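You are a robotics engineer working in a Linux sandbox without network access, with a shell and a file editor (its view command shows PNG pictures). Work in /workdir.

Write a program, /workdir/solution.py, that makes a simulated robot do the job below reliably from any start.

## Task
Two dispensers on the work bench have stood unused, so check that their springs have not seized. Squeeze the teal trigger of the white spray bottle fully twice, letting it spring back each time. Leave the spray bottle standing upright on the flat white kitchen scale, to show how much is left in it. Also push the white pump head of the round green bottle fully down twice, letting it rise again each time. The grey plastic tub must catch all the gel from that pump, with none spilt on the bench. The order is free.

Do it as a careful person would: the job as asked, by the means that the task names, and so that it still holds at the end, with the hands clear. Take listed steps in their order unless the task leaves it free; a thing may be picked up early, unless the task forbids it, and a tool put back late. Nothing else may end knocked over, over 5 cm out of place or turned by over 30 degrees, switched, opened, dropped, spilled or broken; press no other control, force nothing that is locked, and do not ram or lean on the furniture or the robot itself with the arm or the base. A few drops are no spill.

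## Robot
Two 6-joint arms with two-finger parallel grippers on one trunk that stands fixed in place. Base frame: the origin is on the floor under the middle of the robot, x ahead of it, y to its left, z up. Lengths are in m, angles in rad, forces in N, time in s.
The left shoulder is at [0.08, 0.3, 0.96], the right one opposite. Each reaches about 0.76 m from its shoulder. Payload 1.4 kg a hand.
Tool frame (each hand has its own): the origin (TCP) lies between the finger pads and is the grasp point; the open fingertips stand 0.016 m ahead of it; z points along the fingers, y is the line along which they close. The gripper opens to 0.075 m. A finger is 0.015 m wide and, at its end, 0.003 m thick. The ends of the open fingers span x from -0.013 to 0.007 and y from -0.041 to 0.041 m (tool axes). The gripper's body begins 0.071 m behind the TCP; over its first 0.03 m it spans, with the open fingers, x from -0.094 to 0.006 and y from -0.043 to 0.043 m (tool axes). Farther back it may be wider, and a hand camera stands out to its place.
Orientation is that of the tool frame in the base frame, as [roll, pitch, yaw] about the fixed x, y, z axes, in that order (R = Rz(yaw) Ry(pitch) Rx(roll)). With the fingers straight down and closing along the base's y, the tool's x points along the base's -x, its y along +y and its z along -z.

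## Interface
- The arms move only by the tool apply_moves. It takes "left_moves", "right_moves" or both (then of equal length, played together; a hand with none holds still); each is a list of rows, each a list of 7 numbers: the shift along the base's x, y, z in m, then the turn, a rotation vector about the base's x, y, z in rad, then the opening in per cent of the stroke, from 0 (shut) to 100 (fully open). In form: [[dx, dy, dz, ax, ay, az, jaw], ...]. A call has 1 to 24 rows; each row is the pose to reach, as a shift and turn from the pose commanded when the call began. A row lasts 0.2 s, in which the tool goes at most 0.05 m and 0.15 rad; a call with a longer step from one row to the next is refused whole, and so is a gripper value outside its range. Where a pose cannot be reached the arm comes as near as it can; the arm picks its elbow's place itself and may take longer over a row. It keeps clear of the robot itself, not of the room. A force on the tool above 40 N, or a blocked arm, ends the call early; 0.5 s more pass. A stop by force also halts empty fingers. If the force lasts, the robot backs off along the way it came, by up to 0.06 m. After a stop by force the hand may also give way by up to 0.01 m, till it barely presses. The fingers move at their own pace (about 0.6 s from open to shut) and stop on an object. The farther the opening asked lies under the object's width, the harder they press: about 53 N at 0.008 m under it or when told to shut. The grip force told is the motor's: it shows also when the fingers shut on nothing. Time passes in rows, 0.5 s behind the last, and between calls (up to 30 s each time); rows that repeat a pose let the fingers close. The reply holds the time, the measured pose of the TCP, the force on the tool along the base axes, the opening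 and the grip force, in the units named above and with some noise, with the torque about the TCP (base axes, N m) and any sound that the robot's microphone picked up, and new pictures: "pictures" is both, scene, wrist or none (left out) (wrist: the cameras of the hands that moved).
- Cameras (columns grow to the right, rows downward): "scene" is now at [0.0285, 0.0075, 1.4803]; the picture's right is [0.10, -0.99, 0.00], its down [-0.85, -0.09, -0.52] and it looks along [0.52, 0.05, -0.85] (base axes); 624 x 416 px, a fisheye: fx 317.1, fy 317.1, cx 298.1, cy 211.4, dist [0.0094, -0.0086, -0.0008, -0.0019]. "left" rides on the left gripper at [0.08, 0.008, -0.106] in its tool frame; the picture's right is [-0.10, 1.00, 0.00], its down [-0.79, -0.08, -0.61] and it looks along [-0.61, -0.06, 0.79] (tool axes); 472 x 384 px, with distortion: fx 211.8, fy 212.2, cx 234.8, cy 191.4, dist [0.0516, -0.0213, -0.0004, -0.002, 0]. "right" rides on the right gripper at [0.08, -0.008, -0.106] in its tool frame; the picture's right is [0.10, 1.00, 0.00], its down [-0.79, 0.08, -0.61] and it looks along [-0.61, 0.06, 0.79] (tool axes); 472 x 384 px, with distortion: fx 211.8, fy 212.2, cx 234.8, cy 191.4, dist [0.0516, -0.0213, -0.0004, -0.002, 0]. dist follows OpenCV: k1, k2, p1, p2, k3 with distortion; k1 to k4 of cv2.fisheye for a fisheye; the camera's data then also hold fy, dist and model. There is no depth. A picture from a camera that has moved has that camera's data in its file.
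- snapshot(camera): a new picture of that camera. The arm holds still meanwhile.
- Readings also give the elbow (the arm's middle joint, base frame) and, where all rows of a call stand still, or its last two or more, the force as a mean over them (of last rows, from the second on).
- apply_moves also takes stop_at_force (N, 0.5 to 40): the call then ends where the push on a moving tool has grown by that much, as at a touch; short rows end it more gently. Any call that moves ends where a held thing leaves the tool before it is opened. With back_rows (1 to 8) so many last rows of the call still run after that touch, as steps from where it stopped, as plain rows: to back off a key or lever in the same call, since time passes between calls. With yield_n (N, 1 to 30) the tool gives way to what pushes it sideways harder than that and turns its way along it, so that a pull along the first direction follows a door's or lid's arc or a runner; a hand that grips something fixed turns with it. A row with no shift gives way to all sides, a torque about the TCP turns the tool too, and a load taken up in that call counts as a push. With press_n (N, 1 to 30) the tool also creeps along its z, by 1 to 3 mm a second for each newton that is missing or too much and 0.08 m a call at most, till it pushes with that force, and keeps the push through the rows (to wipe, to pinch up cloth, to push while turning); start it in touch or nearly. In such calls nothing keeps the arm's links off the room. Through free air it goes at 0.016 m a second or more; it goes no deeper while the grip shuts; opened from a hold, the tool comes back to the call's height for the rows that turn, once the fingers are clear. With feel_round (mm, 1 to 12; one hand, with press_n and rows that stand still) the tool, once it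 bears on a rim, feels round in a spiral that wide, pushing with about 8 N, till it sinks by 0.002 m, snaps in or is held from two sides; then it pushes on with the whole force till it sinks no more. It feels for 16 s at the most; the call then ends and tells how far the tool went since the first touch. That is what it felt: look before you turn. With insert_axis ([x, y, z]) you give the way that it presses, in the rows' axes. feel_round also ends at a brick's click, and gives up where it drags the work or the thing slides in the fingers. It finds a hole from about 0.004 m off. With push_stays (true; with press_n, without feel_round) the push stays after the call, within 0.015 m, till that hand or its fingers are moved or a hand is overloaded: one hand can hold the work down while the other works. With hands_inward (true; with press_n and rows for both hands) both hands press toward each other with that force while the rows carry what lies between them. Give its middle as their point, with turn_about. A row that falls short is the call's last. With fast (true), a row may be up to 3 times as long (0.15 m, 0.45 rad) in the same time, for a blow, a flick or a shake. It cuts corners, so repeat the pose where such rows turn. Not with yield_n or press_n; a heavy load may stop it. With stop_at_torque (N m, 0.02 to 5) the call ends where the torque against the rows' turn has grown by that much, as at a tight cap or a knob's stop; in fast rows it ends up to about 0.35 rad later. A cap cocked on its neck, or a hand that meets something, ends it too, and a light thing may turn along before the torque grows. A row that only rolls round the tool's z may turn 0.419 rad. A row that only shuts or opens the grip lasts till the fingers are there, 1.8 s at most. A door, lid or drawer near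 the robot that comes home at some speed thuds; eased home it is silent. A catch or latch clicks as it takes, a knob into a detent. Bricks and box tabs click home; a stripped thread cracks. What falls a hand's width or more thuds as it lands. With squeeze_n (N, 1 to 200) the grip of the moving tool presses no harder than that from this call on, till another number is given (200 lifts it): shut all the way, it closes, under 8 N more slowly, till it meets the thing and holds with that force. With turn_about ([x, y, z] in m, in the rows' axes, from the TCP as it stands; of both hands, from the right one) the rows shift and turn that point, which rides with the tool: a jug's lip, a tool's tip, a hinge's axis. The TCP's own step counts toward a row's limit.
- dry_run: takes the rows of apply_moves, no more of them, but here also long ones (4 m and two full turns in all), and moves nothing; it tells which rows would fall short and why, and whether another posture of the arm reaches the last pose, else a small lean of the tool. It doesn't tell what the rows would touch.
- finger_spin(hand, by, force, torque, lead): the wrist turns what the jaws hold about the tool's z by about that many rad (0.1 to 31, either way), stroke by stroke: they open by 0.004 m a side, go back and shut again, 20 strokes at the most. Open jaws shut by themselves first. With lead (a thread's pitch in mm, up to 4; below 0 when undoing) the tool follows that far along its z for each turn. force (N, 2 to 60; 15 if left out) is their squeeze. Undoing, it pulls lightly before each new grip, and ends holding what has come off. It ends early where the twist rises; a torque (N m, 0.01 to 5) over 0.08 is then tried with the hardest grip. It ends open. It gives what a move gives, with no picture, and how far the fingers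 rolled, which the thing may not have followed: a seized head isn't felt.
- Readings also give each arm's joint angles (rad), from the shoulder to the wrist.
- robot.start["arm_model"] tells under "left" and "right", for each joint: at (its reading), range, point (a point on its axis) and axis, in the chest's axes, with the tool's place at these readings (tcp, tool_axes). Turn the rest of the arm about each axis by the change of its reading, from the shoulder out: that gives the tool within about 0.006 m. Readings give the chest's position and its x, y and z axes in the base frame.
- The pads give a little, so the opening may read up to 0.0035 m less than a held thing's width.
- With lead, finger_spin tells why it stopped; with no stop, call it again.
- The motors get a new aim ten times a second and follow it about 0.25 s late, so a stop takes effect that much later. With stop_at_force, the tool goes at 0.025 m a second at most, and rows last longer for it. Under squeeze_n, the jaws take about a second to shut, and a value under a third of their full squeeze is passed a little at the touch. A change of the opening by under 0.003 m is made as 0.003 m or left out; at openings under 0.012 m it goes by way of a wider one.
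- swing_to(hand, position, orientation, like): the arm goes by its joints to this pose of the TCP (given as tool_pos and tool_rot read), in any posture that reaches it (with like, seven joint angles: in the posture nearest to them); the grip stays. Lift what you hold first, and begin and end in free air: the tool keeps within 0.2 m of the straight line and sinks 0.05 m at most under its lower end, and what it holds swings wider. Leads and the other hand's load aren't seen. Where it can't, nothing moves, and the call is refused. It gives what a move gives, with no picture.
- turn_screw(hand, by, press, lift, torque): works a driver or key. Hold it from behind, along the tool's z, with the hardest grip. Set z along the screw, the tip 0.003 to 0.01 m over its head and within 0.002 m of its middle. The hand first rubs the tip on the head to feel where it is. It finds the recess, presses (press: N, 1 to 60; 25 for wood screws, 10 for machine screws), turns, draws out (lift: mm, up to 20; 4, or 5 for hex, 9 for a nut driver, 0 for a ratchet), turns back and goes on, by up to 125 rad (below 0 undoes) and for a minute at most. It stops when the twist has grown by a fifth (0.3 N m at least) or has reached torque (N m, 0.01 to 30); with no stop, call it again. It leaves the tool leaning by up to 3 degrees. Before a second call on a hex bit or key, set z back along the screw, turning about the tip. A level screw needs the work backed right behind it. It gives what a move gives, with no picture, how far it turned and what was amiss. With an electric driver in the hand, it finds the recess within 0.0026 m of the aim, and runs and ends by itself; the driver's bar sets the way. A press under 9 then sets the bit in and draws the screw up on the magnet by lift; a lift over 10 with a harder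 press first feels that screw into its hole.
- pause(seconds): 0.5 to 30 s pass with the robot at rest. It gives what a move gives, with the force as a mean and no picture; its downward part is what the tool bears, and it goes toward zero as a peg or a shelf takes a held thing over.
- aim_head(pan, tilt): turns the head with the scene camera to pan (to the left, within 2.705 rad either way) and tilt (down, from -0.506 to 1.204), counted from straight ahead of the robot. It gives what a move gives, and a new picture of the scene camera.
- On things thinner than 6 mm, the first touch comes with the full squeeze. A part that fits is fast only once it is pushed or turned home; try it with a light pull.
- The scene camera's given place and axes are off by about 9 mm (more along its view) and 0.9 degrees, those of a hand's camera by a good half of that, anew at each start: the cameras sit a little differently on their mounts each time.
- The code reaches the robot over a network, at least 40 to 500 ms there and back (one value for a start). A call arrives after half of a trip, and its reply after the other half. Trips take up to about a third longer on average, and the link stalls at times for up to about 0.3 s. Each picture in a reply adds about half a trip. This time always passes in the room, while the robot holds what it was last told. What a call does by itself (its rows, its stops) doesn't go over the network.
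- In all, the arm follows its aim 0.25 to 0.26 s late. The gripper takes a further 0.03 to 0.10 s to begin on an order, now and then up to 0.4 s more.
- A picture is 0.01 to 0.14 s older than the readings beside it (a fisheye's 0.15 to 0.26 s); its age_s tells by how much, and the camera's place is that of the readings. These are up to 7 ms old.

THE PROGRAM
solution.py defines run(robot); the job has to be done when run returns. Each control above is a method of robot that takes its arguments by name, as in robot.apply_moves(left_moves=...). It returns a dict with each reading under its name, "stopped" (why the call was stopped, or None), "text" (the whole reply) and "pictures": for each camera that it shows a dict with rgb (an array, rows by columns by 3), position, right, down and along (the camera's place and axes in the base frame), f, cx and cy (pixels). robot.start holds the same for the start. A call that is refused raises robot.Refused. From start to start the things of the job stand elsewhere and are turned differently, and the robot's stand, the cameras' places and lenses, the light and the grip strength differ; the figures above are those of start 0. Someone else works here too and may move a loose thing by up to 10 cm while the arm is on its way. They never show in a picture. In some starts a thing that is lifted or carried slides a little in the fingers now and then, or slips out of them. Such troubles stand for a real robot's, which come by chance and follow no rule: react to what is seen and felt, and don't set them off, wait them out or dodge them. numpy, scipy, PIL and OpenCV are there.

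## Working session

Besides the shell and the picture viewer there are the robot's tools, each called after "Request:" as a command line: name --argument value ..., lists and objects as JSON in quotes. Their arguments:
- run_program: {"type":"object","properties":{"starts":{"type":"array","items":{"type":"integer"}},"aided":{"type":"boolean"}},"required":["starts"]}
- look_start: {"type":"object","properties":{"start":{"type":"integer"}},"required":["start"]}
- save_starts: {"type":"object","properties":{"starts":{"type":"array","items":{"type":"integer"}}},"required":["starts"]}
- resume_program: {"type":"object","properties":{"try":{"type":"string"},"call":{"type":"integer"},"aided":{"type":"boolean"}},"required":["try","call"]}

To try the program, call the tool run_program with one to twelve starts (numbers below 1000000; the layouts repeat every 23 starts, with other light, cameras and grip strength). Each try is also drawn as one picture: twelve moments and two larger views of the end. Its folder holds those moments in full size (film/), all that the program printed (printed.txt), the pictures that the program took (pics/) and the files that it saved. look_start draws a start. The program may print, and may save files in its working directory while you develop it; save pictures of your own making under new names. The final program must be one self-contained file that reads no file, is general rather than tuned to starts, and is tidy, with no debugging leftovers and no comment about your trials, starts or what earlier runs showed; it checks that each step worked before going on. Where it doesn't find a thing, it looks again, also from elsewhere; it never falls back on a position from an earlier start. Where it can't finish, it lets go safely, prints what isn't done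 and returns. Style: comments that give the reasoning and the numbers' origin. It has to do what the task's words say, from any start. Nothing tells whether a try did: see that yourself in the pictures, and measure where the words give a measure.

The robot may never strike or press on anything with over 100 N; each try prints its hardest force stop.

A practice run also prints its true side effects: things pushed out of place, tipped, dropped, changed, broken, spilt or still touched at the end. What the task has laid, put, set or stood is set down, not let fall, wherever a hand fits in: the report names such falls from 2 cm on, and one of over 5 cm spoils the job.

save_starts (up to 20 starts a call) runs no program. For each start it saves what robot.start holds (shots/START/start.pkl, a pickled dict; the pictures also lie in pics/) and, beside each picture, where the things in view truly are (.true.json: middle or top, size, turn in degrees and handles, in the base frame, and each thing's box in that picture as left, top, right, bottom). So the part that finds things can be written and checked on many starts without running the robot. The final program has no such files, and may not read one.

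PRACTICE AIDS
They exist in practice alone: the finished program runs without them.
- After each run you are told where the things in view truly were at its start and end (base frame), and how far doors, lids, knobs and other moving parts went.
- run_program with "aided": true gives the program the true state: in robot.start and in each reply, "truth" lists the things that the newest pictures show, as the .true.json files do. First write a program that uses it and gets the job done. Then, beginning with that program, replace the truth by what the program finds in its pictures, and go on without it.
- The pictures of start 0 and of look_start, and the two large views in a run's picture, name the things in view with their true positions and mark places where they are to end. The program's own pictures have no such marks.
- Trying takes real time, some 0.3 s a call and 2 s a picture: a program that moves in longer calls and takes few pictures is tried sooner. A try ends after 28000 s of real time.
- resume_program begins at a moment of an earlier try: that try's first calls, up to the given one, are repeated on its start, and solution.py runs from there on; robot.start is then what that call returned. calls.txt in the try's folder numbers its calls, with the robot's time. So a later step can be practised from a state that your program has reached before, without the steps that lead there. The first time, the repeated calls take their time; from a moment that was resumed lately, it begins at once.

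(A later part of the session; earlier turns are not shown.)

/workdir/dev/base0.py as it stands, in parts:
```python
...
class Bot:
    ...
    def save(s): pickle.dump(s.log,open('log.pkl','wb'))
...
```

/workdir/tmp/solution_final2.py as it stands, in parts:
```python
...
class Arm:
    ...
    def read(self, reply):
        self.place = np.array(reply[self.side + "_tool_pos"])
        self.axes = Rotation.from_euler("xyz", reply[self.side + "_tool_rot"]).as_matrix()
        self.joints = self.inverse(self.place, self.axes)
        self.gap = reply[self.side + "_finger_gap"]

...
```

Request:
run_program --starts '[460,461,462,463,464,465,466,467,468,469,470,471]'

```text
start 460: the program ran to its end; ended at 231 s after 151 calls; force stops 0; side effects: none; picture: runs/046_start460/film.png
truly, at the start (base frame, m): spray bottle trigger middle [0.504, 0.043, 1.085], turned to -0.0 degrees (shut 0.0, open 20.0); spray bottle middle [0.532, 0.066, 0.995], turned 39.0 degrees; kitchen scale pan top [0.548, 0.26, 0.878], turned -90.0 degrees; stain gel pump middle [0.592, -0.15, 1.038], slid to -0.0 (shut 0.0, open 0.013); kitchen scale tare button middle [0.444, 0.205, 0.879], slid to -0.0 (shut 0.0, open 0.002); kitchen scale middle [0.53, 0.26, 0.869], turned -90.0 degrees; drip tub middle [0.57, -0.2, 0.91], turned 90.0 degrees; sponge middle [0.7, 0.32, 0.876]; stain gel pump bottle middle [0.57, -0.15, 0.934], turned 90.0 degrees; soap end middle [0.73, 0.13, 0.867], turned 60.0 degrees; face cloth middle [0.53, 0.679, 0.863], its own corners [[0.621, 0.572, 0.863], [0.638, 0.768, 0.863], [0.442, 0.783, 0.863], [0.422, 0.59, 0.864]], 100% lying open; enamel bowl middle [0.82, 0.23, 0.888], turned 90.0 degrees; docket pad middle [0.72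, -0.42, 0.864], turned -90.0 degrees; dosing cup middle [0.82, 0.4, 0.898], turned -90.0 degrees; soap end middle [0.76, 0.06, 0.863], turned 110.0 degrees
truly, at the end (base frame, m): spray bottle trigger middle [0.515, 0.297, 1.103], turned to -0.0 degrees (shut 0.0, open 20.0); spray bottle middle [0.536, 0.266, 1.013], turned -55.0 degrees; stain gel pump middle [0.592, -0.15, 1.038], slid to -0.0 (shut 0.0, open 0.013); kitchen scale middle [0.53, 0.26, 0.869], turned -90.0 degrees; stain gel pump bottle middle [0.57, -0.15, 0.934], turned 90.0 degrees; drip tub middle [0.57, -0.2, 0.91], turned 90.0 degrees; sponge middle [0.7, 0.32, 0.876]
truly, parts that move: spray bottle trigger turns from 0 (shut) to 20 (open) degrees: -0 at the start, -0 to 20 on the way, -0 at the end; stain gel pump slides from 0 (shut) to 13 (open) mm: -0 at the start, -0 to 13 on the way, -0 at the end; kitchen scale tare button slides from 0 (shut) to 2 (open) mm: -0 at the start, -0 to -0 on the way, -0 at the end; bobble remover switch turns from 0 (shut) to 50 (open) degrees: -0 at the start, -0 to -0 on the way, -0 at the end
setback: the spray bottle slides in the fingers
done

start 461: the program ran to its end; ended at 159 s after 121 calls; force stops 0; side effects: none; picture: runs/046_start461/film.png
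truly, at the start (base frame, m): spray bottle middle [0.511, 0.033, 0.995], turned 171.0 degrees; kitchen scale pan top [0.598, 0.26, 0.878], turned -90.0 degrees; stain gel pump middle [0.642, -0.15, 1.038], slid to -0.0 (shut 0.0, open 0.013); kitchen scale middle [0.58, 0.26, 0.869], turned -90.0 degrees; drip tub middle [0.62, -0.2, 0.91], turned 90.0 degrees; stain gel pump bottle middle [0.62, -0.15, 0.934], turned 90.0 degrees; sponge middle [0.75, 0.32, 0.876]; face cloth middle [0.58, 0.679, 0.863], its own corners [[0.671, 0.572, 0.863], [0.688, 0.768, 0.863], [0.492, 0.783, 0.863], [0.472, 0.59, 0.864]], 100% lying open; soap end middle [0.78, 0.13, 0.867], turned 60.0 degrees
truly, at the end (base frame, m): spray bottle trigger middle [0.62, 0.229, 1.103], turned to -0.0 degrees (shut 0.0, open 20.0); spray bottle middle [0.602, 0.261, 1.013], turned 119.0 degrees; kitchen scale pan top [0.598, 0.26, 0.878], turned -90.0 degrees; stain gel pump middle [0.641, -0.151, 1.038], slid to -0.0 (shut 0.0, open 0.013); kitchen scale middle [0.58, 0.26, 0.869], turned -90.0 degrees; drip tub middle [0.62, -0.2, 0.91], turned 90.0 degrees; stain gel pump bottle middle [0.62, -0.15, 0.934], turned 90.0 degrees
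truly, parts that move: stain gel pump slides from 0 (shut) to 13 (open) mm: -0 at the start, -0 to 13 on the way, -0 at the end; spray bottle trigger turns from 0 (shut) to 20 (open) degrees: -0 at the start, -0 to 20 on the way, -0 at the end; kitchen scale tare button slides from 0 (shut) to 2 (open) mm: -0 at the start, -0 to -0 on the way, -0 at the end; bobble remover switch turns from 0 (shut) to 50 (open) degrees: -0 at the start, -0 to -0 on the way, -0 at the end
done

start 462: the program ran to its end; ended at 234 s after 146 calls; force stops 0; side effects: none; picture: runs/046_start462/film.png
truly, at the start (base frame, m): spray bottle trigger middle [0.6, 0.067, 1.085], turned to -0.0 degrees (shut 0.0, open 20.0); spray bottle middle [0.582, 0.099, 0.995], turned 119.0 degrees; kitchen scale pan top [0.498, 0.26, 0.878], turned -90.0 degrees; stain gel pump middle [0.542, -0.15, 1.038], slid to -0.0 (shut 0.0, open 0.013); drip tub middle [0.52, -0.2, 0.91], turned 90.0 degrees; kitchen scale middle [0.48, 0.26, 0.869], turned -90.0 degrees; stain gel pump bottle middle [0.52, -0.15, 0.934], turned 90.0 degrees; sponge middle [0.65, 0.32, 0.876]; rubber stamp middle [0.67, -0.56, 0.899], turned -90.0 degrees; face cloth middle [0.48, 0.679, 0.863], its own corners [[0.571, 0.572, 0.863], [0.588, 0.768, 0.863], [0.392, 0.783, 0.863], [0.372, 0.59, 0.864]], 100% lying open; button blank dish middle [0.81, -0.44, 0.867], turned -90.0 degrees; knitted wool mat middle [0.828, -0.228, 0.863], its own corners [[0.919, -0.325, 0.863], [0.911, -0.128, 0.863], [0.742, -0.133, 0.863], [0.75, -0.33, 0.863]], 100% lying open
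truly, at the end (base frame, m): spray bottle trigger middle [0.514, 0.225, 1.103], turned to -0.0 degrees (shut 0.0, open 20.0); spray bottle middle [0.498, 0.258, 1.013], turned 116.0 degrees; kitchen scale pan top [0.498, 0.26, 0.878], turned -90.0 degrees; stain gel pump middle [0.542, -0.15, 1.038], slid to -0.0 (shut 0.0, open 0.013); kitchen scale middle [0.48, 0.26, 0.869], turned -90.0 degrees; stain gel pump bottle middle [0.52, -0.15, 0.934], turned 90.0 degrees; drip tub middle [0.52, -0.2, 0.91], turned 90.0 degrees; sponge middle [0.65, 0.32, 0.876]; docket pad middle [0.67, -0.42, 0.864], turned -90.0 degrees; face cloth middle [0.48, 0.679, 0.863], its own corners [[0.571, 0.572, 0.863], [0.588, 0.768, 0.863], [0.392, 0.783, 0.863], [0.372, 0.59, 0.864]], 100% lying open
truly, parts that move: spray bottle trigger turns from 0 (shut) to 20 (open) degrees: -0 at the start, -0 to 20 on the way, -0 at the end; stain gel pump slides from 0 (shut) to 13 (open) mm: -0 at the start, -0 to 13 on the way, -0 at the end; kitchen scale tare button slides from 0 (shut) to 2 (open) mm: -0 at the start, -0 to -0 on the way, -0 at the end; bobble remover switch turns from 0 (shut) to 50 (open) degrees: -0 at the start, -0 to -0 on the way, -0 at the end; soap mill pusher lid turns from 0 (shut) to 100 (open) degrees: -0 at the start, -0 to -0 on the way, -0 at the end; soap mill crank turns from 0 (shut) to 360 (open) degrees: -0 at the start, -0 to -0 on the way, -0 at the end
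setback: the spray bottle slides in the fingers
done

start 463: the program ran to its end; ended at 206 s after 129 calls; force stops 0; side effects: none; picture: runs/046_start463/film.png
truly, at the start (base frame, m): spray bottle trigger middle [0.506, 0.109, 1.085], turned to -0.0 degrees (shut 0.0, open 20.0); spray bottle middle [0.47, 0.119, 0.995], turned 163.0 degrees; kitchen scale pan top [0.548, 0.26, 0.878], turned -90.0 degrees; stain gel pump middle [0.592, -0.15, 1.038], slid to -0.0 (shut 0.0, open 0.013); kitchen scale tare button middle [0.444, 0.205, 0.879], slid to -0.0 (shut 0.0, open 0.002); kitchen scale middle [0.53, 0.26, 0.869], turned -90.0 degrees; drip tub middle [0.57, -0.2, 0.91], turned 90.0 degrees; sponge middle [0.7, 0.32, 0.876]; stain gel pump bottle middle [0.57, -0.15, 0.934], turned 90.0 degrees; soap end middle [0.73, 0.13, 0.867], turned 60.0 degrees; face cloth middle [0.53, 0.679, 0.863], its own corners [[0.621, 0.572, 0.863], [0.638, 0.768, 0.863], [0.442, 0.783, 0.863], [0.422, 0.59, 0.864]], 100% lying open; enamel bowl middle [0.82, 0.23, 0.888], turned 90.0 degrees; docket pad middle [0.72, -0.42, 0.864], turned -90.0 degrees; soap end middle [0.76, 0.06, 0.863], turned 110.0 degrees; dosing cup middle [0.82, 0.4, 0.898], turned -90.0 degrees
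truly, at the end (base frame, m): spray bottle trigger middle [0.571, 0.229, 1.103], turned to -0.0 degrees (shut 0.0, open 20.0); spray bottle middle [0.552, 0.26, 1.013], turned 122.0 degrees; kitchen scale pan top [0.548, 0.26, 0.878], turned -90.0 degrees; stain gel pump middle [0.592, -0.15, 1.038], slid to -0.0 (shut 0.0, open 0.013); kitchen scale middle [0.53, 0.26, 0.869], turned -90.0 degrees; stain gel pump bottle middle [0.57, -0.15, 0.934], turned 90.0 degrees; drip tub middle [0.57, -0.2, 0.91], turned 90.0 degrees; sponge middle [0.7, 0.32, 0.876]
truly, parts that move: spray bottle trigger turns from 0 (shut) to 20 (open) degrees: -0 at the start, -0 to 20 on the way, -0 at the end; stain gel pump slides from 0 (shut) to 13 (open) mm: -0 at the start, -0 to 13 on the way, -0 at the end; kitchen scale tare button slides from 0 (shut) to 2 (open) mm: -0 at the start, -0 to -0 on the way, -0 at the end; bobble remover switch turns from 0 (shut) to 50 (open) degrees: -0 at the start, -0 to -0 on the way, -0 at the end
done

start 464: the program ran to its end; ended at 152 s after 115 calls; force stops 0; side effects: none; picture: runs/046_start464/film.png
truly, at the start (base frame, m): spray bottle trigger middle [0.552, 0.019, 1.085], turned to -0.0 degrees (shut 0.0, open 20.0); spray bottle middle [0.532, 0.05, 0.995], turned 123.0 degrees; kitchen scale pan top [0.598, 0.21, 0.878], turned -90.0 degrees; stain gel pump middle [0.642, -0.2, 1.038], slid to -0.0 (shut 0.0, open 0.013); kitchen scale tare button middle [0.494, 0.155, 0.879], slid to -0.0 (shut 0.0, open 0.002); kitchen scale middle [0.58, 0.21, 0.869], turned -90.0 degrees; drip tub middle [0.62, -0.25, 0.91], turned 90.0 degrees; stain gel pump bottle middle [0.62, -0.2, 0.934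], turned 90.0 degrees; sponge middle [0.75, 0.27, 0.876]; face cloth middle [0.58, 0.629, 0.863], its own corners [[0.671, 0.522, 0.863], [0.688, 0.718, 0.863], [0.492, 0.733, 0.863], [0.472, 0.54, 0.864]], 100% lying open; soap end middle [0.78, 0.08, 0.867], turned 60.0 degrees
truly, at the end (base frame, m): spray bottle trigger middle [0.611, 0.179, 1.103], turned to -0.0 degrees (shut 0.0, open 20.0); spray bottle middle [0.596, 0.212, 1.013], turned 114.0 degrees; kitchen scale pan top [0.598, 0.21, 0.878], turned -90.0 degrees; stain gel pump middle [0.642, -0.2, 1.038], slid to -0.0 (shut 0.0, open 0.013); kitchen scale middle [0.58, 0.21, 0.869], turned -90.0 degrees; stain gel pump bottle middle [0.62, -0.2, 0.934], turned 90.0 degrees; drip tub middle [0.62, -0.25, 0.91], turned 90.0 degrees
truly, parts that move: spray bottle trigger turns from 0 (shut) to 20 (open) degrees: -0 at the start, -0 to 20 on the way, -0 at the end; stain gel pump slides from 0 (shut) to 13 (open) mm: -0 at the start, -0 to 13 on the way, -0 at the end; kitchen scale tare button slides from 0 (shut) to 2 (open) mm: -0 at the start, -0 to -0 on the way, -0 at the end; bobble remover switch turns from 0 (shut) to 50 (open) degrees: -0 at the start, -0 to -0 on the way, -0 at the end
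done

start 465: the program ran to its end; ended at 195 s after 140 calls; force stops 0; side effects: none; picture: runs/046_start465/film.png
truly, at the start (base frame, m): spray bottle trigger middle [0.451, -0.029, 1.085], turned to -0.0 degrees (shut 0.0, open 20.0); spray bottle middle [0.448, 0.008, 0.995], turned 95.0 degrees; kitchen scale pan top [0.548, 0.21, 0.878], turned -90.0 degrees; stain gel pump middle [0.592, -0.2, 1.038], slid to -0.0 (shut 0.0, open 0.013); kitchen scale tare button middle [0.444, 0.155, 0.879], slid to -0.0 (shut 0.0, open 0.002); kitchen scale middle [0.53, 0.21, 0.869], turned -90.0 degrees; drip tub middle [0.57, -0.25, 0.91], turned 90.0 degrees; stain gel pump bottle middle [0.57, -0.2, 0.934], turned 90.0 degrees; sponge middle [0.7, 0.27, 0.876]; face cloth middle [0.53, 0.629, 0.863], its own corners [[0.621, 0.522, 0.863], [0.638, 0.718, 0.863], [0.442, 0.733, 0.863], [0.422, 0.54, 0.864]], 100% lying open; soap end middle [0.73, 0.08, 0.867], turned 60.0 degrees; dosing cup middle [0.82, 0.35, 0.898], turned -90.0 degrees; enamel bowl middle [0.82, 0.18, 0.888], turned 90.0 degrees; stirring paddle middle [0.72, 0.6, 0.865], turned 110.0 degrees; docket pad middle [0.72, -0.47, 0.864], turned -90.0 degrees
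truly, at the end (base frame, m): spray bottle trigger middle [0.553, 0.178, 1.103], turned to -0.0 degrees (shut 0.0, open 20.0); spray bottle middle [0.544, 0.214, 1.013], turned 104.0 degrees; kitchen scale pan top [0.548, 0.21, 0.878], turned -90.0 degrees; stain gel pump middle [0.592, -0.2, 1.038], slid to -0.0 (shut 0.0, open 0.013); kitchen scale middle [0.53, 0.21, 0.869], turned -90.0 degrees; stain gel pump bottle middle [0.57, -0.2, 0.934], turned 90.0 degrees; drip tub middle [0.57, -0.25, 0.91], turned 90.0 degrees; sponge middle [0.7, 0.27, 0.876]; face cloth middle [0.53, 0.629, 0.863], its own corners [[0.621, 0.522, 0.863], [0.638, 0.718, 0.863], [0.442, 0.733, 0.863], [0.422, 0.54, 0.864]], 100% lying open
truly, parts that move: spray bottle trigger turns from 0 (shut) to 20 (open) degrees: -0 at the start, -0 to 20 on the way, -0 at the end; stain gel pump slides from 0 (shut) to 13 (open) mm: -0 at the start, -0 to 13 on the way, -0 at the end; kitchen scale tare button slides from 0 (shut) to 2 (open) mm: -0 at the start, -0 to -0 on the way, -0 at the end; bobble remover switch turns from 0 (shut) to 50 (open) degrees: -0 at the start, -0 to -0 on the way, -0 at the end
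done

start 466: the program ran to its end; ended at 212 s after 174 calls; force stops 0; side effects: none; picture: runs/046_start466/film.png
truly, at the start (base frame, m): spray bottle trigger middle [0.55, 0.01, 1.085], turned to -0.0 degrees (shut 0.0, open 20.0); spray bottle middle [0.563, 0.045, 0.995], turned 69.0 degrees; kitchen scale pan top [0.548, 0.26, 0.878], turned -90.0 degrees; stain gel pump middle [0.592, -0.15, 1.038], slid to -0.0 (shut 0.0, open 0.013); kitchen scale tare button middle [0.444, 0.205, 0.879], slid to -0.0 (shut 0.0, open 0.002); kitchen scale middle [0.53, 0.26, 0.869], turned -90.0 degrees; drip tub middle [0.57, -0.2, 0.91], turned 90.0 degrees; sponge middle [0.7, 0.32, 0.876]; stain gel pump bottle middle [0.57, -0.15, 0.934], turned 90.0 degrees; soap end middle [0.73, 0.13, 0.867], turned 60.0 degrees; face cloth middle [0.53, 0.679, 0.863], its own corners [[0.621, 0.572, 0.863], [0.638, 0.768, 0.863], [0.442, 0.783, 0.863], [0.422, 0.59, 0.864]], 100% lying open; enamel bowl middle [0.82, 0.23, 0.888], turned 90.0 degrees; docket pad middle [0.72, -0.42, 0.864], turned -90.0 degrees; dosing cup middle [0.82, 0.4, 0.898], turned -90.0 degrees; soap end middle [0.76, 0.06, 0.863], turned 110.0 degrees
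truly, at the end (base frame, m): spray bottle trigger middle [0.518, 0.235, 1.103], turned to -0.0 degrees (shut 0.0, open 20.0); spray bottle middle [0.55, 0.253, 1.013], turned 31.0 degrees; stain gel pump middle [0.592, -0.15, 1.038], slid to -0.0 (shut 0.0, open 0.013); kitchen scale middle [0.53, 0.26, 0.869], turned -90.0 degrees; stain gel pump bottle middle [0.57, -0.15, 0.934], turned 90.0 degrees; drip tub middle [0.57, -0.2, 0.91], turned 90.0 degrees; sponge middle [0.7, 0.32, 0.876]
truly, parts that move: spray bottle trigger turns from 0 (shut) to 20 (open) degrees: -0 at the start, -0 to 20 on the way, -0 at the end; stain gel pump slides from 0 (shut) to 13 (open) mm: -0 at the start, -0 to 13 on the way, -0 at the end; kitchen scale tare button slides from 0 (shut) to 2 (open) mm: -0 at the start, -0 to -0 on the way, -0 at the end; bobble remover switch turns from 0 (shut) to 50 (open) degrees: -0 at the start, -0 to -0 on the way, -0 at the end
setback: the spray bottle slides in the fingers
done

start 467: the program ran to its end; ended at 233 s after 154 calls; force stops 0; side effects: none; picture: runs/046_start467/film.png
truly, at the start (base frame, m): spray bottle middle [0.533, 0.075, 0.995], turned 175.0 degrees; stain gel pump middle [0.592, -0.1, 1.038], slid to -0.0 (shut 0.0, open 0.013); kitchen scale tare button middle [0.444, 0.255, 0.879], slid to -0.0 (shut 0.0, open 0.002); kitchen scale middle [0.53, 0.31, 0.869], turned -90.0 degrees; drip tub middle [0.57, -0.15, 0.91], turned 90.0 degrees; sponge middle [0.7, 0.37, 0.876]; stain gel pump bottle middle [0.57, -0.1, 0.934], turned 90.0 degrees; soap end middle [0.73, 0.18, 0.867], turned 60.0 degrees; soap end middle [0.76, 0.11, 0.863], turned 110.0 degrees; docket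 pad middle [0.72, -0.37, 0.864], turned -90.0 degrees; enamel bowl middle [0.82, 0.28, 0.888], turned 90.0 degrees; dosing cup middle [0.82, 0.45, 0.898], turned -90.0 degrees
truly, at the end (base frame, m): spray bottle trigger middle [0.562, 0.28, 1.103], turned to -0.0 degrees (shut 0.0, open 20.0); spray bottle middle [0.543, 0.311, 1.013], turned 123.0 degrees; kitchen scale pan top [0.548, 0.31, 0.878], turned -90.0 degrees; stain gel pump middle [0.592, -0.1, 1.038], slid to -0.0 (shut 0.0, open 0.013); kitchen scale middle [0.53, 0.31, 0.869], turned -90.0 degrees; drip tub middle [0.57, -0.15, 0.91], turned 90.0 degrees; stain gel pump bottle middle [0.57, -0.1, 0.934], turned 90.0 degrees; sponge middle [0.7, 0.37, 0.876]
truly, parts that move: stain gel pump slides from 0 (shut) to 13 (open) mm: -0 at the start, -0 to 13 on the way, -0 at the end; kitchen scale tare button slides from 0 (shut) to 2 (open) mm: -0 at the start, -0 to -0 on the way, -0 at the end; spray bottle trigger turns from 0 (shut) to 20 (open) degrees: -0 at the start, -0 to 20 on the way, -0 at the end; bobble remover switch turns from 0 (shut) to 50 (open) degrees: -0 at the start, -0 to -0 on the way, -0 at the end
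setback: the spray bottle slides in the fingers
done

start 468: the program ran to its end; ended at 168 s after 125 calls; force stops 0; side effects: none; picture: runs/046_start468/film.png
truly, at the start (base frame, m): spray bottle trigger middle [0.657, 0.065, 1.085], turned to -0.0 degrees (shut 0.0, open 20.0); spray bottle middle [0.634, 0.093, 0.995], turned 130.0 degrees; kitchen scale pan top [0.548, 0.26, 0.878], turned -90.0 degrees; stain gel pump middle [0.592, -0.15, 1.038], slid to -0.0 (shut 0.0, open 0.013); kitchen scale middle [0.53, 0.26, 0.869], turned -90.0 degrees; drip tub middle [0.57, -0.2, 0.91], turned 90.0 degrees; sponge middle [0.7, 0.32, 0.876]; stain gel pump bottle middle [0.57, -0.15, 0.934], turned 90.0 degrees; enamel bowl middle [0.82, 0.23, 0.888], turned 90.0 degrees; docket pad middle [0.72, -0.42, 0.864], turned -90.0 degrees; dosing cup middle [0.82, 0.4, 0.898], turned -90.0 degrees
truly, at the end (base frame, m): spray bottle trigger middle [0.563, 0.229, 1.103], turned to -0.0 degrees (shut 0.0, open 20.0); spray bottle middle [0.544, 0.261, 1.013], turned 121.0 degrees; kitchen scale pan top [0.548, 0.26, 0.878], turned -90.0 degrees; stain gel pump middle [0.592, -0.15, 1.038], slid to -0.0 (shut 0.0, open 0.013); kitchen scale middle [0.53, 0.26, 0.869], turned -90.0 degrees; stain gel pump bottle middle [0.57, -0.15, 0.934], turned 90.0 degrees; drip tub middle [0.57, -0.2, 0.91], turned 90.0 degrees; sponge middle [0.7, 0.32, 0.876]
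truly, parts that move: spray bottle trigger turns from 0 (shut) to 20 (open) degrees: -0 at the start, -0 to 20 on the way, -0 at the end; stain gel pump slides from 0 (shut) to 13 (open) mm: -0 at the start, -0 to 13 on the way, -0 at the end; kitchen scale tare button slides from 0 (shut) to 2 (open) mm: -0 at the start, -0 to -0 on the way, -0 at the end; bobble remover switch turns from 0 (shut) to 50 (open) degrees: -0 at the start, -0 to -0 on the way, -0 at the end; soap mill pusher lid turns from 0 (shut) to 100 (open) degrees: -0 at the start, -0 to -0 on the way, -0 at the end
done

start 469: the program ran to its end; ended at 153 s after 126 calls; force stops 0; side effects: none; picture: runs/046_start469/film.png
truly, at the start (base frame, m): spray bottle trigger middle [0.649, 0.017, 1.085], turned to -0.0 degrees (shut 0.0, open 20.0); spray bottle middle [0.622, 0.042, 0.995], turned 137.0 degrees; kitchen scale pan top [0.598, 0.21, 0.878], turned -90.0 degrees; stain gel pump middle [0.642, -0.2, 1.038], slid to -0.0 (shut 0.0, open 0.013); kitchen scale middle [0.58, 0.21, 0.869], turned -90.0 degrees; drip tub middle [0.62, -0.25, 0.91], turned 90.0 degrees; stain gel pump bottle middle [0.62, -0.2, 0.934], turned 90.0 degrees; sponge middle [0.75, 0.27, 0.876]; face cloth middle [0.58, 0.629, 0.863], its own corners [[0.671, 0.522, 0.863], [0.688, 0.718, 0.863], [0.492, 0.733, 0.863], [0.472, 0.54, 0.864]], 100% lying open
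truly, at the end (base frame, m): spray bottle trigger middle [0.605, 0.179, 1.103], turned to -0.0 degrees (shut 0.0, open 20.0); spray bottle middle [0.59, 0.212, 1.013], turned 114.0 degrees; stain gel pump middle [0.642, -0.2, 1.038], slid to -0.0 (shut 0.0, open 0.013); stain gel pump bottle middle [0.62, -0.2, 0.934], turned 90.0 degrees; drip tub middle [0.62, -0.25, 0.91], turned 90.0 degrees; kitchen scale middle [0.58, 0.21, 0.869], turned -90.0 degrees
truly, parts that move: spray bottle trigger turns from 0 (shut) to 20 (open) degrees: -0 at the start, -0 to 20 on the way, -0 at the end; stain gel pump slides from 0 (shut) to 13 (open) mm: -0 at the start, -0 to 13 on the way, -0 at the end; kitchen scale tare button slides from 0 (shut) to 2 (open) mm: -0 at the start, -0 to -0 on the way, -0 at the end; bobble remover switch turns from 0 (shut) to 50 (open) degrees: -0 at the start, -0 to -0 on the way, -0 at the end
done

start 470: the program ran to its end; ended at 177 s after 115 calls; force stops 0; side effects: none; picture: runs/046_start470/film.png
truly, at the start (base frame, m): spray bottle trigger middle [0.416, 0.002, 1.085], turned to -0.0 degrees (shut 0.0, open 20.0); spray bottle middle [0.445, 0.024, 0.995], turned 38.0 degrees; kitchen scale pan top [0.498, 0.21, 0.878], turned -90.0 degrees; stain gel pump middle [0.542, -0.2, 1.038], slid to -0.0 (shut 0.0, open 0.013); kitchen scale tare button middle [0.394, 0.155, 0.879], slid to -0.0 (shut 0.0, open 0.002); kitchen scale middle [0.48, 0.21, 0.869], turned -90.0 degrees; sponge middle [0.65, 0.27, 0.876]; drip tub middle [0.52, -0.25, 0.91], turned 90.0 degrees; stain gel pump bottle middle [0.52, -0.2, 0.934], turned 90.0 degrees; face cloth middle [0.48, 0.629, 0.863],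 its own corners [[0.571, 0.522, 0.863], [0.588, 0.718, 0.863], [0.392, 0.733, 0.863], [0.372, 0.54, 0.864]], 100% lying open
truly, at the end (base frame, m): spray bottle trigger middle [0.462, 0.193, 1.103], turned to -0.0 degrees (shut 0.0, open 20.0); spray bottle middle [0.494, 0.211, 1.013], turned 28.0 degrees; stain gel pump middle [0.542, -0.2, 1.038], slid to -0.0 (shut 0.0, open 0.013); stain gel pump bottle middle [0.52, -0.2, 0.934], turned 90.0 degrees; drip tub middle [0.52, -0.25, 0.91], turned 90.0 degrees; kitchen scale middle [0.48, 0.21, 0.869], turned -90.0 degrees; sponge middle [0.65, 0.27, 0.876]; face cloth middle [0.48, 0.629, 0.863], its own corners [[0.571, 0.522, 0.863], [0.588, 0.718, 0.863], [0.392, 0.733, 0.863], [0.372, 0.54, 0.864]], 100% lying open; docket pad middle [0.67, -0.47, 0.864], turned -90.0 degrees
truly, parts that move: spray bottle trigger turns from 0 (shut) to 20 (open) degrees: -0 at the start, -0 to 20 on the way, -0 at the end; stain gel pump slides from 0 (shut) to 13 (open) mm: -0 at the start, -0 to 13 on the way, -0 at the end; kitchen scale tare button slides from 0 (shut) to 2 (open) mm: -0 at the start, -0 to -0 on the way, -0 at the end; bobble remover switch turns from 0 (shut) to 50 (open) degrees: -0 at the start, -0 to -0 on the way, -0 at the end
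done

start 471: the program ran to its end; ended at 308 s after 163 calls; force stops 0; side effects: none; picture: runs/046_start471/film.png
truly, at the start (base frame, m): spray bottle trigger middle [0.485, 0.066, 1.085], turned to -0.0 degrees (shut 0.0, open 20.0); spray bottle middle [0.483, 0.103, 0.995], turned 92.0 degrees; kitchen scale pan top [0.598, 0.26, 0.878], turned -90.0 degrees; stain gel pump middle [0.642, -0.15, 1.038], slid to -0.0 (shut 0.0, open 0.013); kitchen scale middle [0.58, 0.26, 0.869], turned -90.0 degrees; drip tub middle [0.62, -0.2, 0.91], turned 90.0 degrees; stain gel pump bottle middle [0.62, -0.15, 0.934], turned 90.0 degrees; sponge middle [0.75, 0.32, 0.876]; face cloth middle [0.58, 0.679, 0.863], its own corners [[0.671, 0.572, 0.863], [0.688, 0.768, 0.863], [0.492, 0.783, 0.863], [0.472, 0.59, 0.864]], 100% lying open
truly, at the end (base frame, m): spray bottle trigger middle [0.573, 0.301, 1.103], turned to -0.0 degrees (shut 0.0, open 20.0); spray bottle middle [0.594, 0.271, 1.013], turned -54.0 degrees; kitchen scale pan top [0.598, 0.26, 0.878], turned -90.0 degrees; stain gel pump middle [0.642, -0.15, 1.038], slid to -0.0 (shut 0.0, open 0.013); kitchen scale middle [0.58, 0.26, 0.869], turned -90.0 degrees; stain gel pump bottle middle [0.62, -0.15, 0.934], turned 90.0 degrees; drip tub middle [0.62, -0.2, 0.91], turned 90.0 degrees
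truly, parts that move: spray bottle trigger turns from 0 (shut) to 20 (open) degrees: -0 at the start, -0 to 20 on the way, -0 at the end; stain gel pump slides from 0 (shut) to 13 (open) mm: -0 at the start, -0 to 12.7 on the way, -0 at the end; kitchen scale tare button slides from 0 (shut) to 2 (open) mm: -0 at the start, -0 to -0 on the way, -0 at the end; bobble remover switch turns from 0 (shut) to 50 (open) degrees: -0 at the start, -0 to -0 on the way, -0 at the end
setback: the spray bottle slides in the fingers
done
```

```bash
cd /workdir && cmp solution.py tmp/solution_final2.py && echo same && python - <<'E'
import glob,json,numpy as np,pickle
from PIL import Image,ImageDraw
exec(open('solution.py').read())
for s in (460,462,466,467,471):
    fs=sorted(glob.glob(f'runs/046_start{s}/pics/*.png'))
    seq=[(f.split('/')[-1][:3],f.split('_')[-1][0]) for f in fs]
    print(s,' '.join(a+b for a,b in seq))
E
```

```text
same
460 000l 000r 000s 003l 008r 012s 013s 017r 019r 020s 022r 025r 027r 032r 034r 035s 037r 040r 042r 046r 052s 053s 057l 060l 064l 067l 070l 073l 075l 078l 082s 086s 090s 093s 101s 102s 105l 108l 110l 112l 117s 121s 123s 125s 127s 129s 132s 140s 141s 144l 146l 149l 151l 153l 155l 157l 161l 164l 167l 171s 172s
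462 000l 000r 000s 003l 008r 012s 013s 017r 020r 022s 024r 027r 029r 034r 035s 037r 040r 042r 047r 054s 055s 058l 061l 065l 068l 072s 077s 081s 087s 088s 091l 095l 098l 102l 105l 108l 112l 115s 119s 121s 123s 125s 127s 130s 137s 138s 141l 145l 148l 150l 152l 156l 159l 162l 168s 169s
466 000l 000r 000s 002l 008r 012s 013s 017r 020r 024r 026r 027s 029r 031r 034r 038r 039s 041r 043r 046r 049r 056s 057s 060l 062l 065l 068l 070l 073l 077s 080s 083s 086s 093s 094s 096l 099l 102l 105l 108l 111l 114l 118l 121l 124s 128s 132s 134s 136s 138s 141s 149s 150s 153l 157l 160l 162l 164l 166l 170l 172l 175l 177l 181l 184l 187l 193s 194s
467 000l 000r 000s 003l 009r 013s 014s 019r 023r 024s 026r 028r 031r 036r 037s 039r 042r 044r 049r 056s 057s 061l 064l 068l 070l 074l 077l 082s 087s 091s 099s 100s 102l 106l 109l 111l 115l 118l 121l 125s 129s 131s 133s 135s 137s 139s 142s 150s 151s 154l 158l 161l 163l 166l 170l 173l 178s 179s
471 000l 000r 000s 002l 007r 010s 011s 015r 017r 021r 024r 026s 028r 031r 033r 036r 038r 041r 046r 049r 051s 053r 056r 058r 061r 063r 066r 071r 079s 080s 083l 085l 089l 091l 097s 101s 104s 107s 115s 116s 118l 120l 123l 125l 130s 134s 138s 140s 142s 144s 147s 155s 156s 159l 162l 166l 169l 172l 174l 178l 181l 184l 189s 190s
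```

View /workdir/runs/046_start471/film.png

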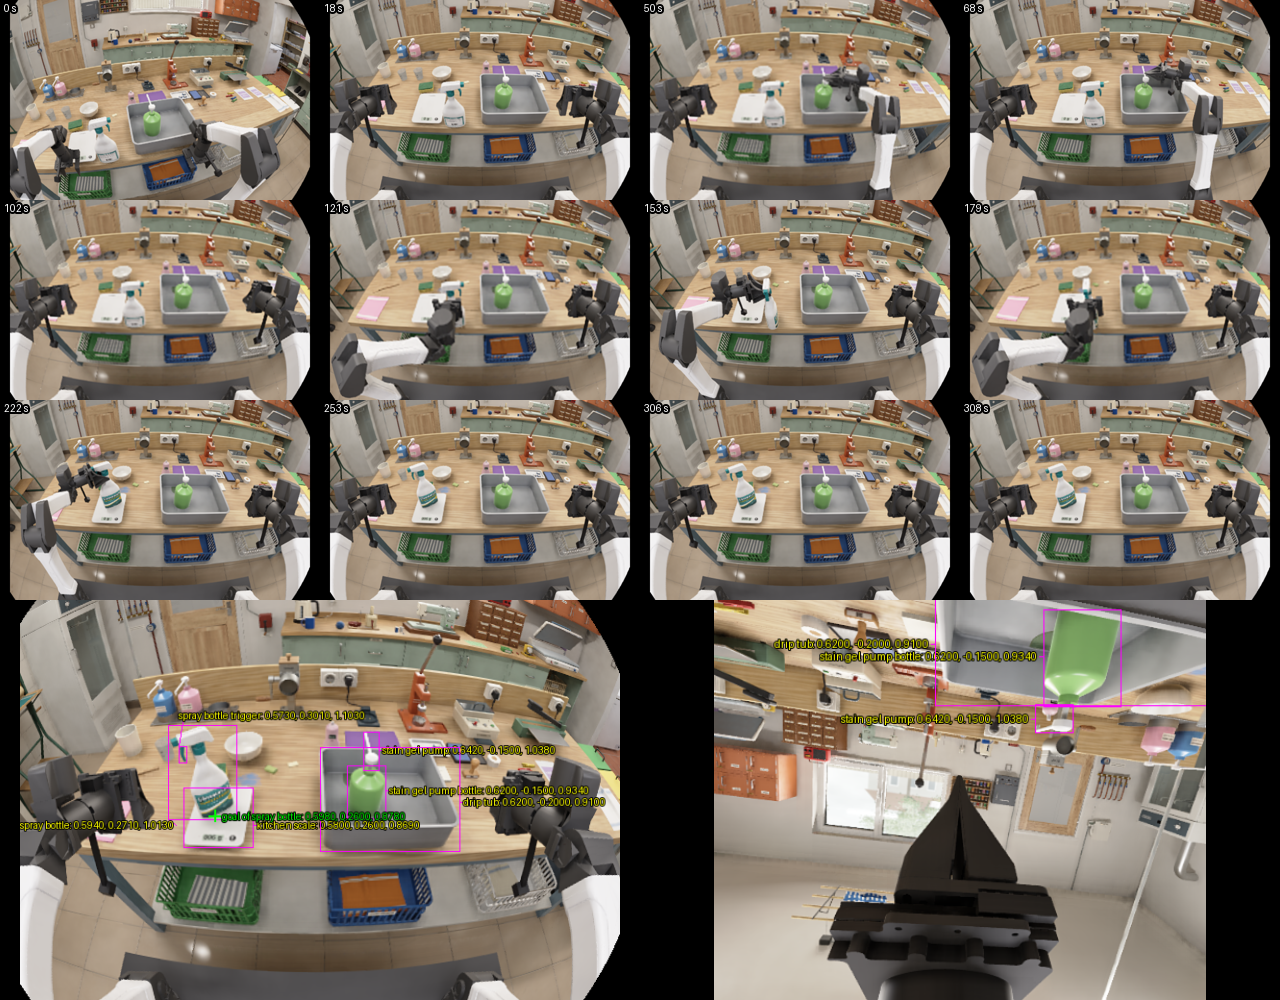

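```bash
cd /workdir && python - <<'E'
from PIL import Image,ImageDraw
S={460:(82,86,90),462:(72,77,81),466:(77,80,83),467:(82,87,91),471:(97,101,104)}
m=Image.new('RGB',(5*360,3*400))
for i,(s,ns) in enumerate(S.items()):
    for j,n in enumerate(ns):
        im=Image.open(f'runs/046_start{s}/pics/{n:03d}_scene.png').convert('RGB').crop((185,130,320,280)).resize((360,400),Image.LANCZOS)
        ImageDraw.Draw(im).text((4,4),f'{s} pic {n}',fill='yellow');m.paste(im,(i*360,j*400))
m.save('tmp/slides046.png')
E
```

```text
(no output)
```

View /workdir/tmp/slides046.png

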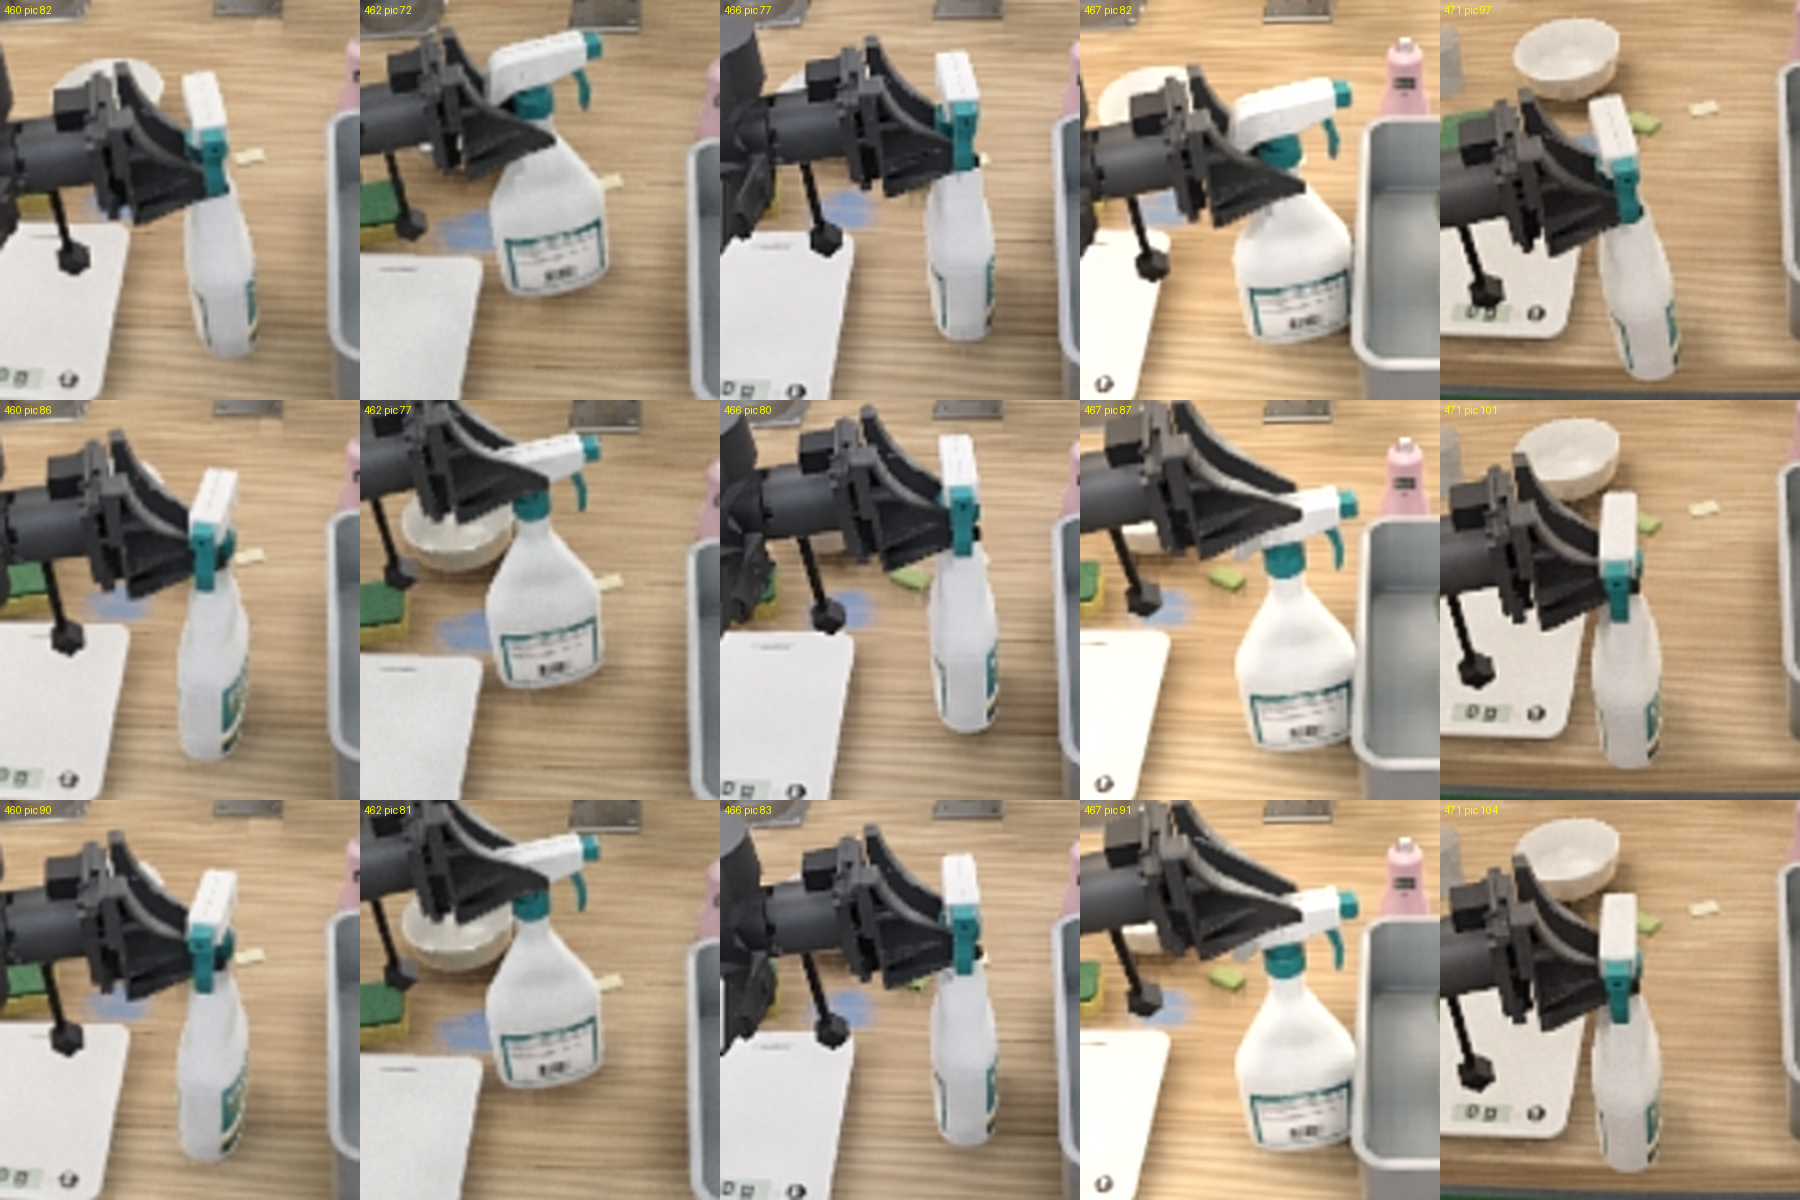

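```bash
cd /workdir && cat dev/pumponly.py; cat src/[0-9]_*.py dev/dbg.py dev/pumponly.py > solution.py; python -m py_compile solution.py; cat dev/t_post.py | head -60
```

```text
def _run(robot):
    job = Job(robot)
    for arm in (job.left, job.right):
        job.attempt(lambda: job.prepare(arm), arm)
    for _ in range(3):
        if job.pumps < 2:
            job.attempt(job.pump, job.right)
    print('pumps', job.pumps)
from lib import *
exec(open('/workdir/src/3_arm.py').read())
from scipy.optimize import brentq
np.set_printoptions(precision=3,suppress=True,linewidth=200)
a=Arm.__new__(Arm);a.side='right';a.outward=-1;a.shoulder=np.array([.06,-.3,.96])
def fmax(top,h,dip,roll,c):
    R=pointing(h,dip,roll);p=top-R@c;q=a.inverse(p,R)
    def cz(q): P,A=a.forward(q);return (P+A@c)[2]
    g=np.array([cz(q+s)-cz(q) for s in 1e-5*np.eye(6)])/1e-5/STIFFNESS
    lag=lambda F:a.forward(q-F*g)[0]-p
    F=brentq(lambda F:np.linalg.norm(lag(F))-.14,1,60)
    rz=turn_z(-q[0])
    return F,rz@lag(F),F*g,a.room(p,R),min((q-F*g-LOW).min(),(HIGH-q+F*g).min()),q
for top in([.57,-.1,1.037],[.62,-.15,1.037]):
    top=np.array(top)
    hs=[h for h in np.radians(np.arange(-20,90)) if a.room(top,pointing(h,.07,np.pi/2))>.28];h0=hs[-1];print('h0',np.degrees(h0))
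    for name,dh,dip,roll,c in[('now',0,.07,np.pi/2,(-3,-5,0)),('dip0',0,0,np.pi/2,(-3,-5,0)),('dip-',0,-.05,np.pi/2,(-3,-5,0)),('dip+',0,.15,np.pi/2,(-3,-5,0)),
        ('h+',.15,.0,np.pi/2,(-3,-5,0)),('h+',.25,.0,np.pi/2,(-3,-5,0)),('h-',-.2,.0,np.pi/2,(-3,-5,0)),('h--',-.5,.0,np.pi/2,(-3,-5,0)),('tip',0,.0,np.pi/2,(-3,-4,12)),('back',0,0,np.pi/2,(-3,-8,-20)),('out',0,0,np.pi/2,(-20,-8,-20)),
        ('open',0,.07,np.pi/2,(-3,-40,0)),('open0',0,.0,np.pi/2,(-3,-40,0)),('open roll',0,0,np.pi/2-.6,(-3,-40,0)),('open roll+',0,0,np.pi/2+.4,(-3,-40,0)),('roll-',0,0,np.pi/2-.3,(-3,-5,0)),('roll+',0,0,np.pi/2+.3,(-3,-5,0)),
        ('other',0,0,-np.pi/2,(-3,5,0)),('flat',0,0,0,(7,0,0)),('flat open',0,0,0,(7,38,0)),('flat open',0,0,0,(7,-38,0))]:
        F,lag,dq,room,room2,q=fmax(top,h0+dh,dip,roll,np.array(c)/1000)
        print('%-10s F %.1f'%(name,F),'lag',lag,'dq',dq,'room %.2f %.2f'%(room,room2),'q',q.round(2))
print(pointing(1.2,.07,np.pi/2))
```

Request:
run_program --starts '[471]' --aided true

```text
start 471: the program ran to its end; ended at 102 s after 62 calls; force stops 0; side effects: none; picture: runs/047_start471/film.png
truly, at the start (base frame, m): spray bottle trigger middle [0.485, 0.066, 1.085], turned to -0.0 degrees (shut 0.0, open 20.0); spray bottle middle [0.483, 0.103, 0.995], turned 92.0 degrees; kitchen scale pan top [0.598, 0.26, 0.878], turned -90.0 degrees; stain gel pump middle [0.642, -0.15, 1.038], slid to -0.0 (shut 0.0, open 0.013); kitchen scale middle [0.58, 0.26, 0.869], turned -90.0 degrees; drip tub middle [0.62, -0.2, 0.91], turned 90.0 degrees; stain gel pump bottle middle [0.62, -0.15, 0.934], turned 90.0 degrees; sponge middle [0.75, 0.32, 0.876]; face cloth middle [0.58, 0.679, 0.863], its own corners [[0.671,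 0.572, 0.863], [0.688, 0.768, 0.863], [0.492, 0.783, 0.863], [0.472, 0.59, 0.864]], 100% lying open
truly, at the end (base frame, m): spray bottle trigger middle [0.485, 0.066, 1.085], turned to -0.0 degrees (shut 0.0, open 20.0); spray bottle middle [0.483, 0.103, 0.995], turned 92.0 degrees; kitchen scale pan top [0.598, 0.26, 0.878], turned -90.0 degrees; stain gel pump middle [0.642, -0.15, 1.038], slid to -0.0 (shut 0.0, open 0.013); kitchen scale tare button middle [0.494, 0.205, 0.879], slid to -0.0 (shut 0.0, open 0.002); kitchen scale middle [0.58, 0.26, 0.869], turned -90.0 degrees; stain gel pump bottle middle [0.62, -0.15, 0.934], turned 90.0 degrees; drip tub middle [0.62, -0.2, 0.91], turned 90.0 degrees
truly, parts that move: spray bottle trigger turns from 0 (shut) to 20 (open) degrees: -0 at the start, -0 to -0 on the way, -0 at the end; stain gel pump slides from 0 (shut) to 13 (open) mm: -0 at the start, -0 to 12.7 on the way, -0 at the end; kitchen scale tare button slides from 0 (shut) to 2 (open) mm: -0 at the start, -0 to -0 on the way, -0 at the end; bobble remover switch turns from 0 (shut) to 50 (open) degrees: -0 at the start, -0 to -0 on the way, -0 at the end
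pumps 2
```

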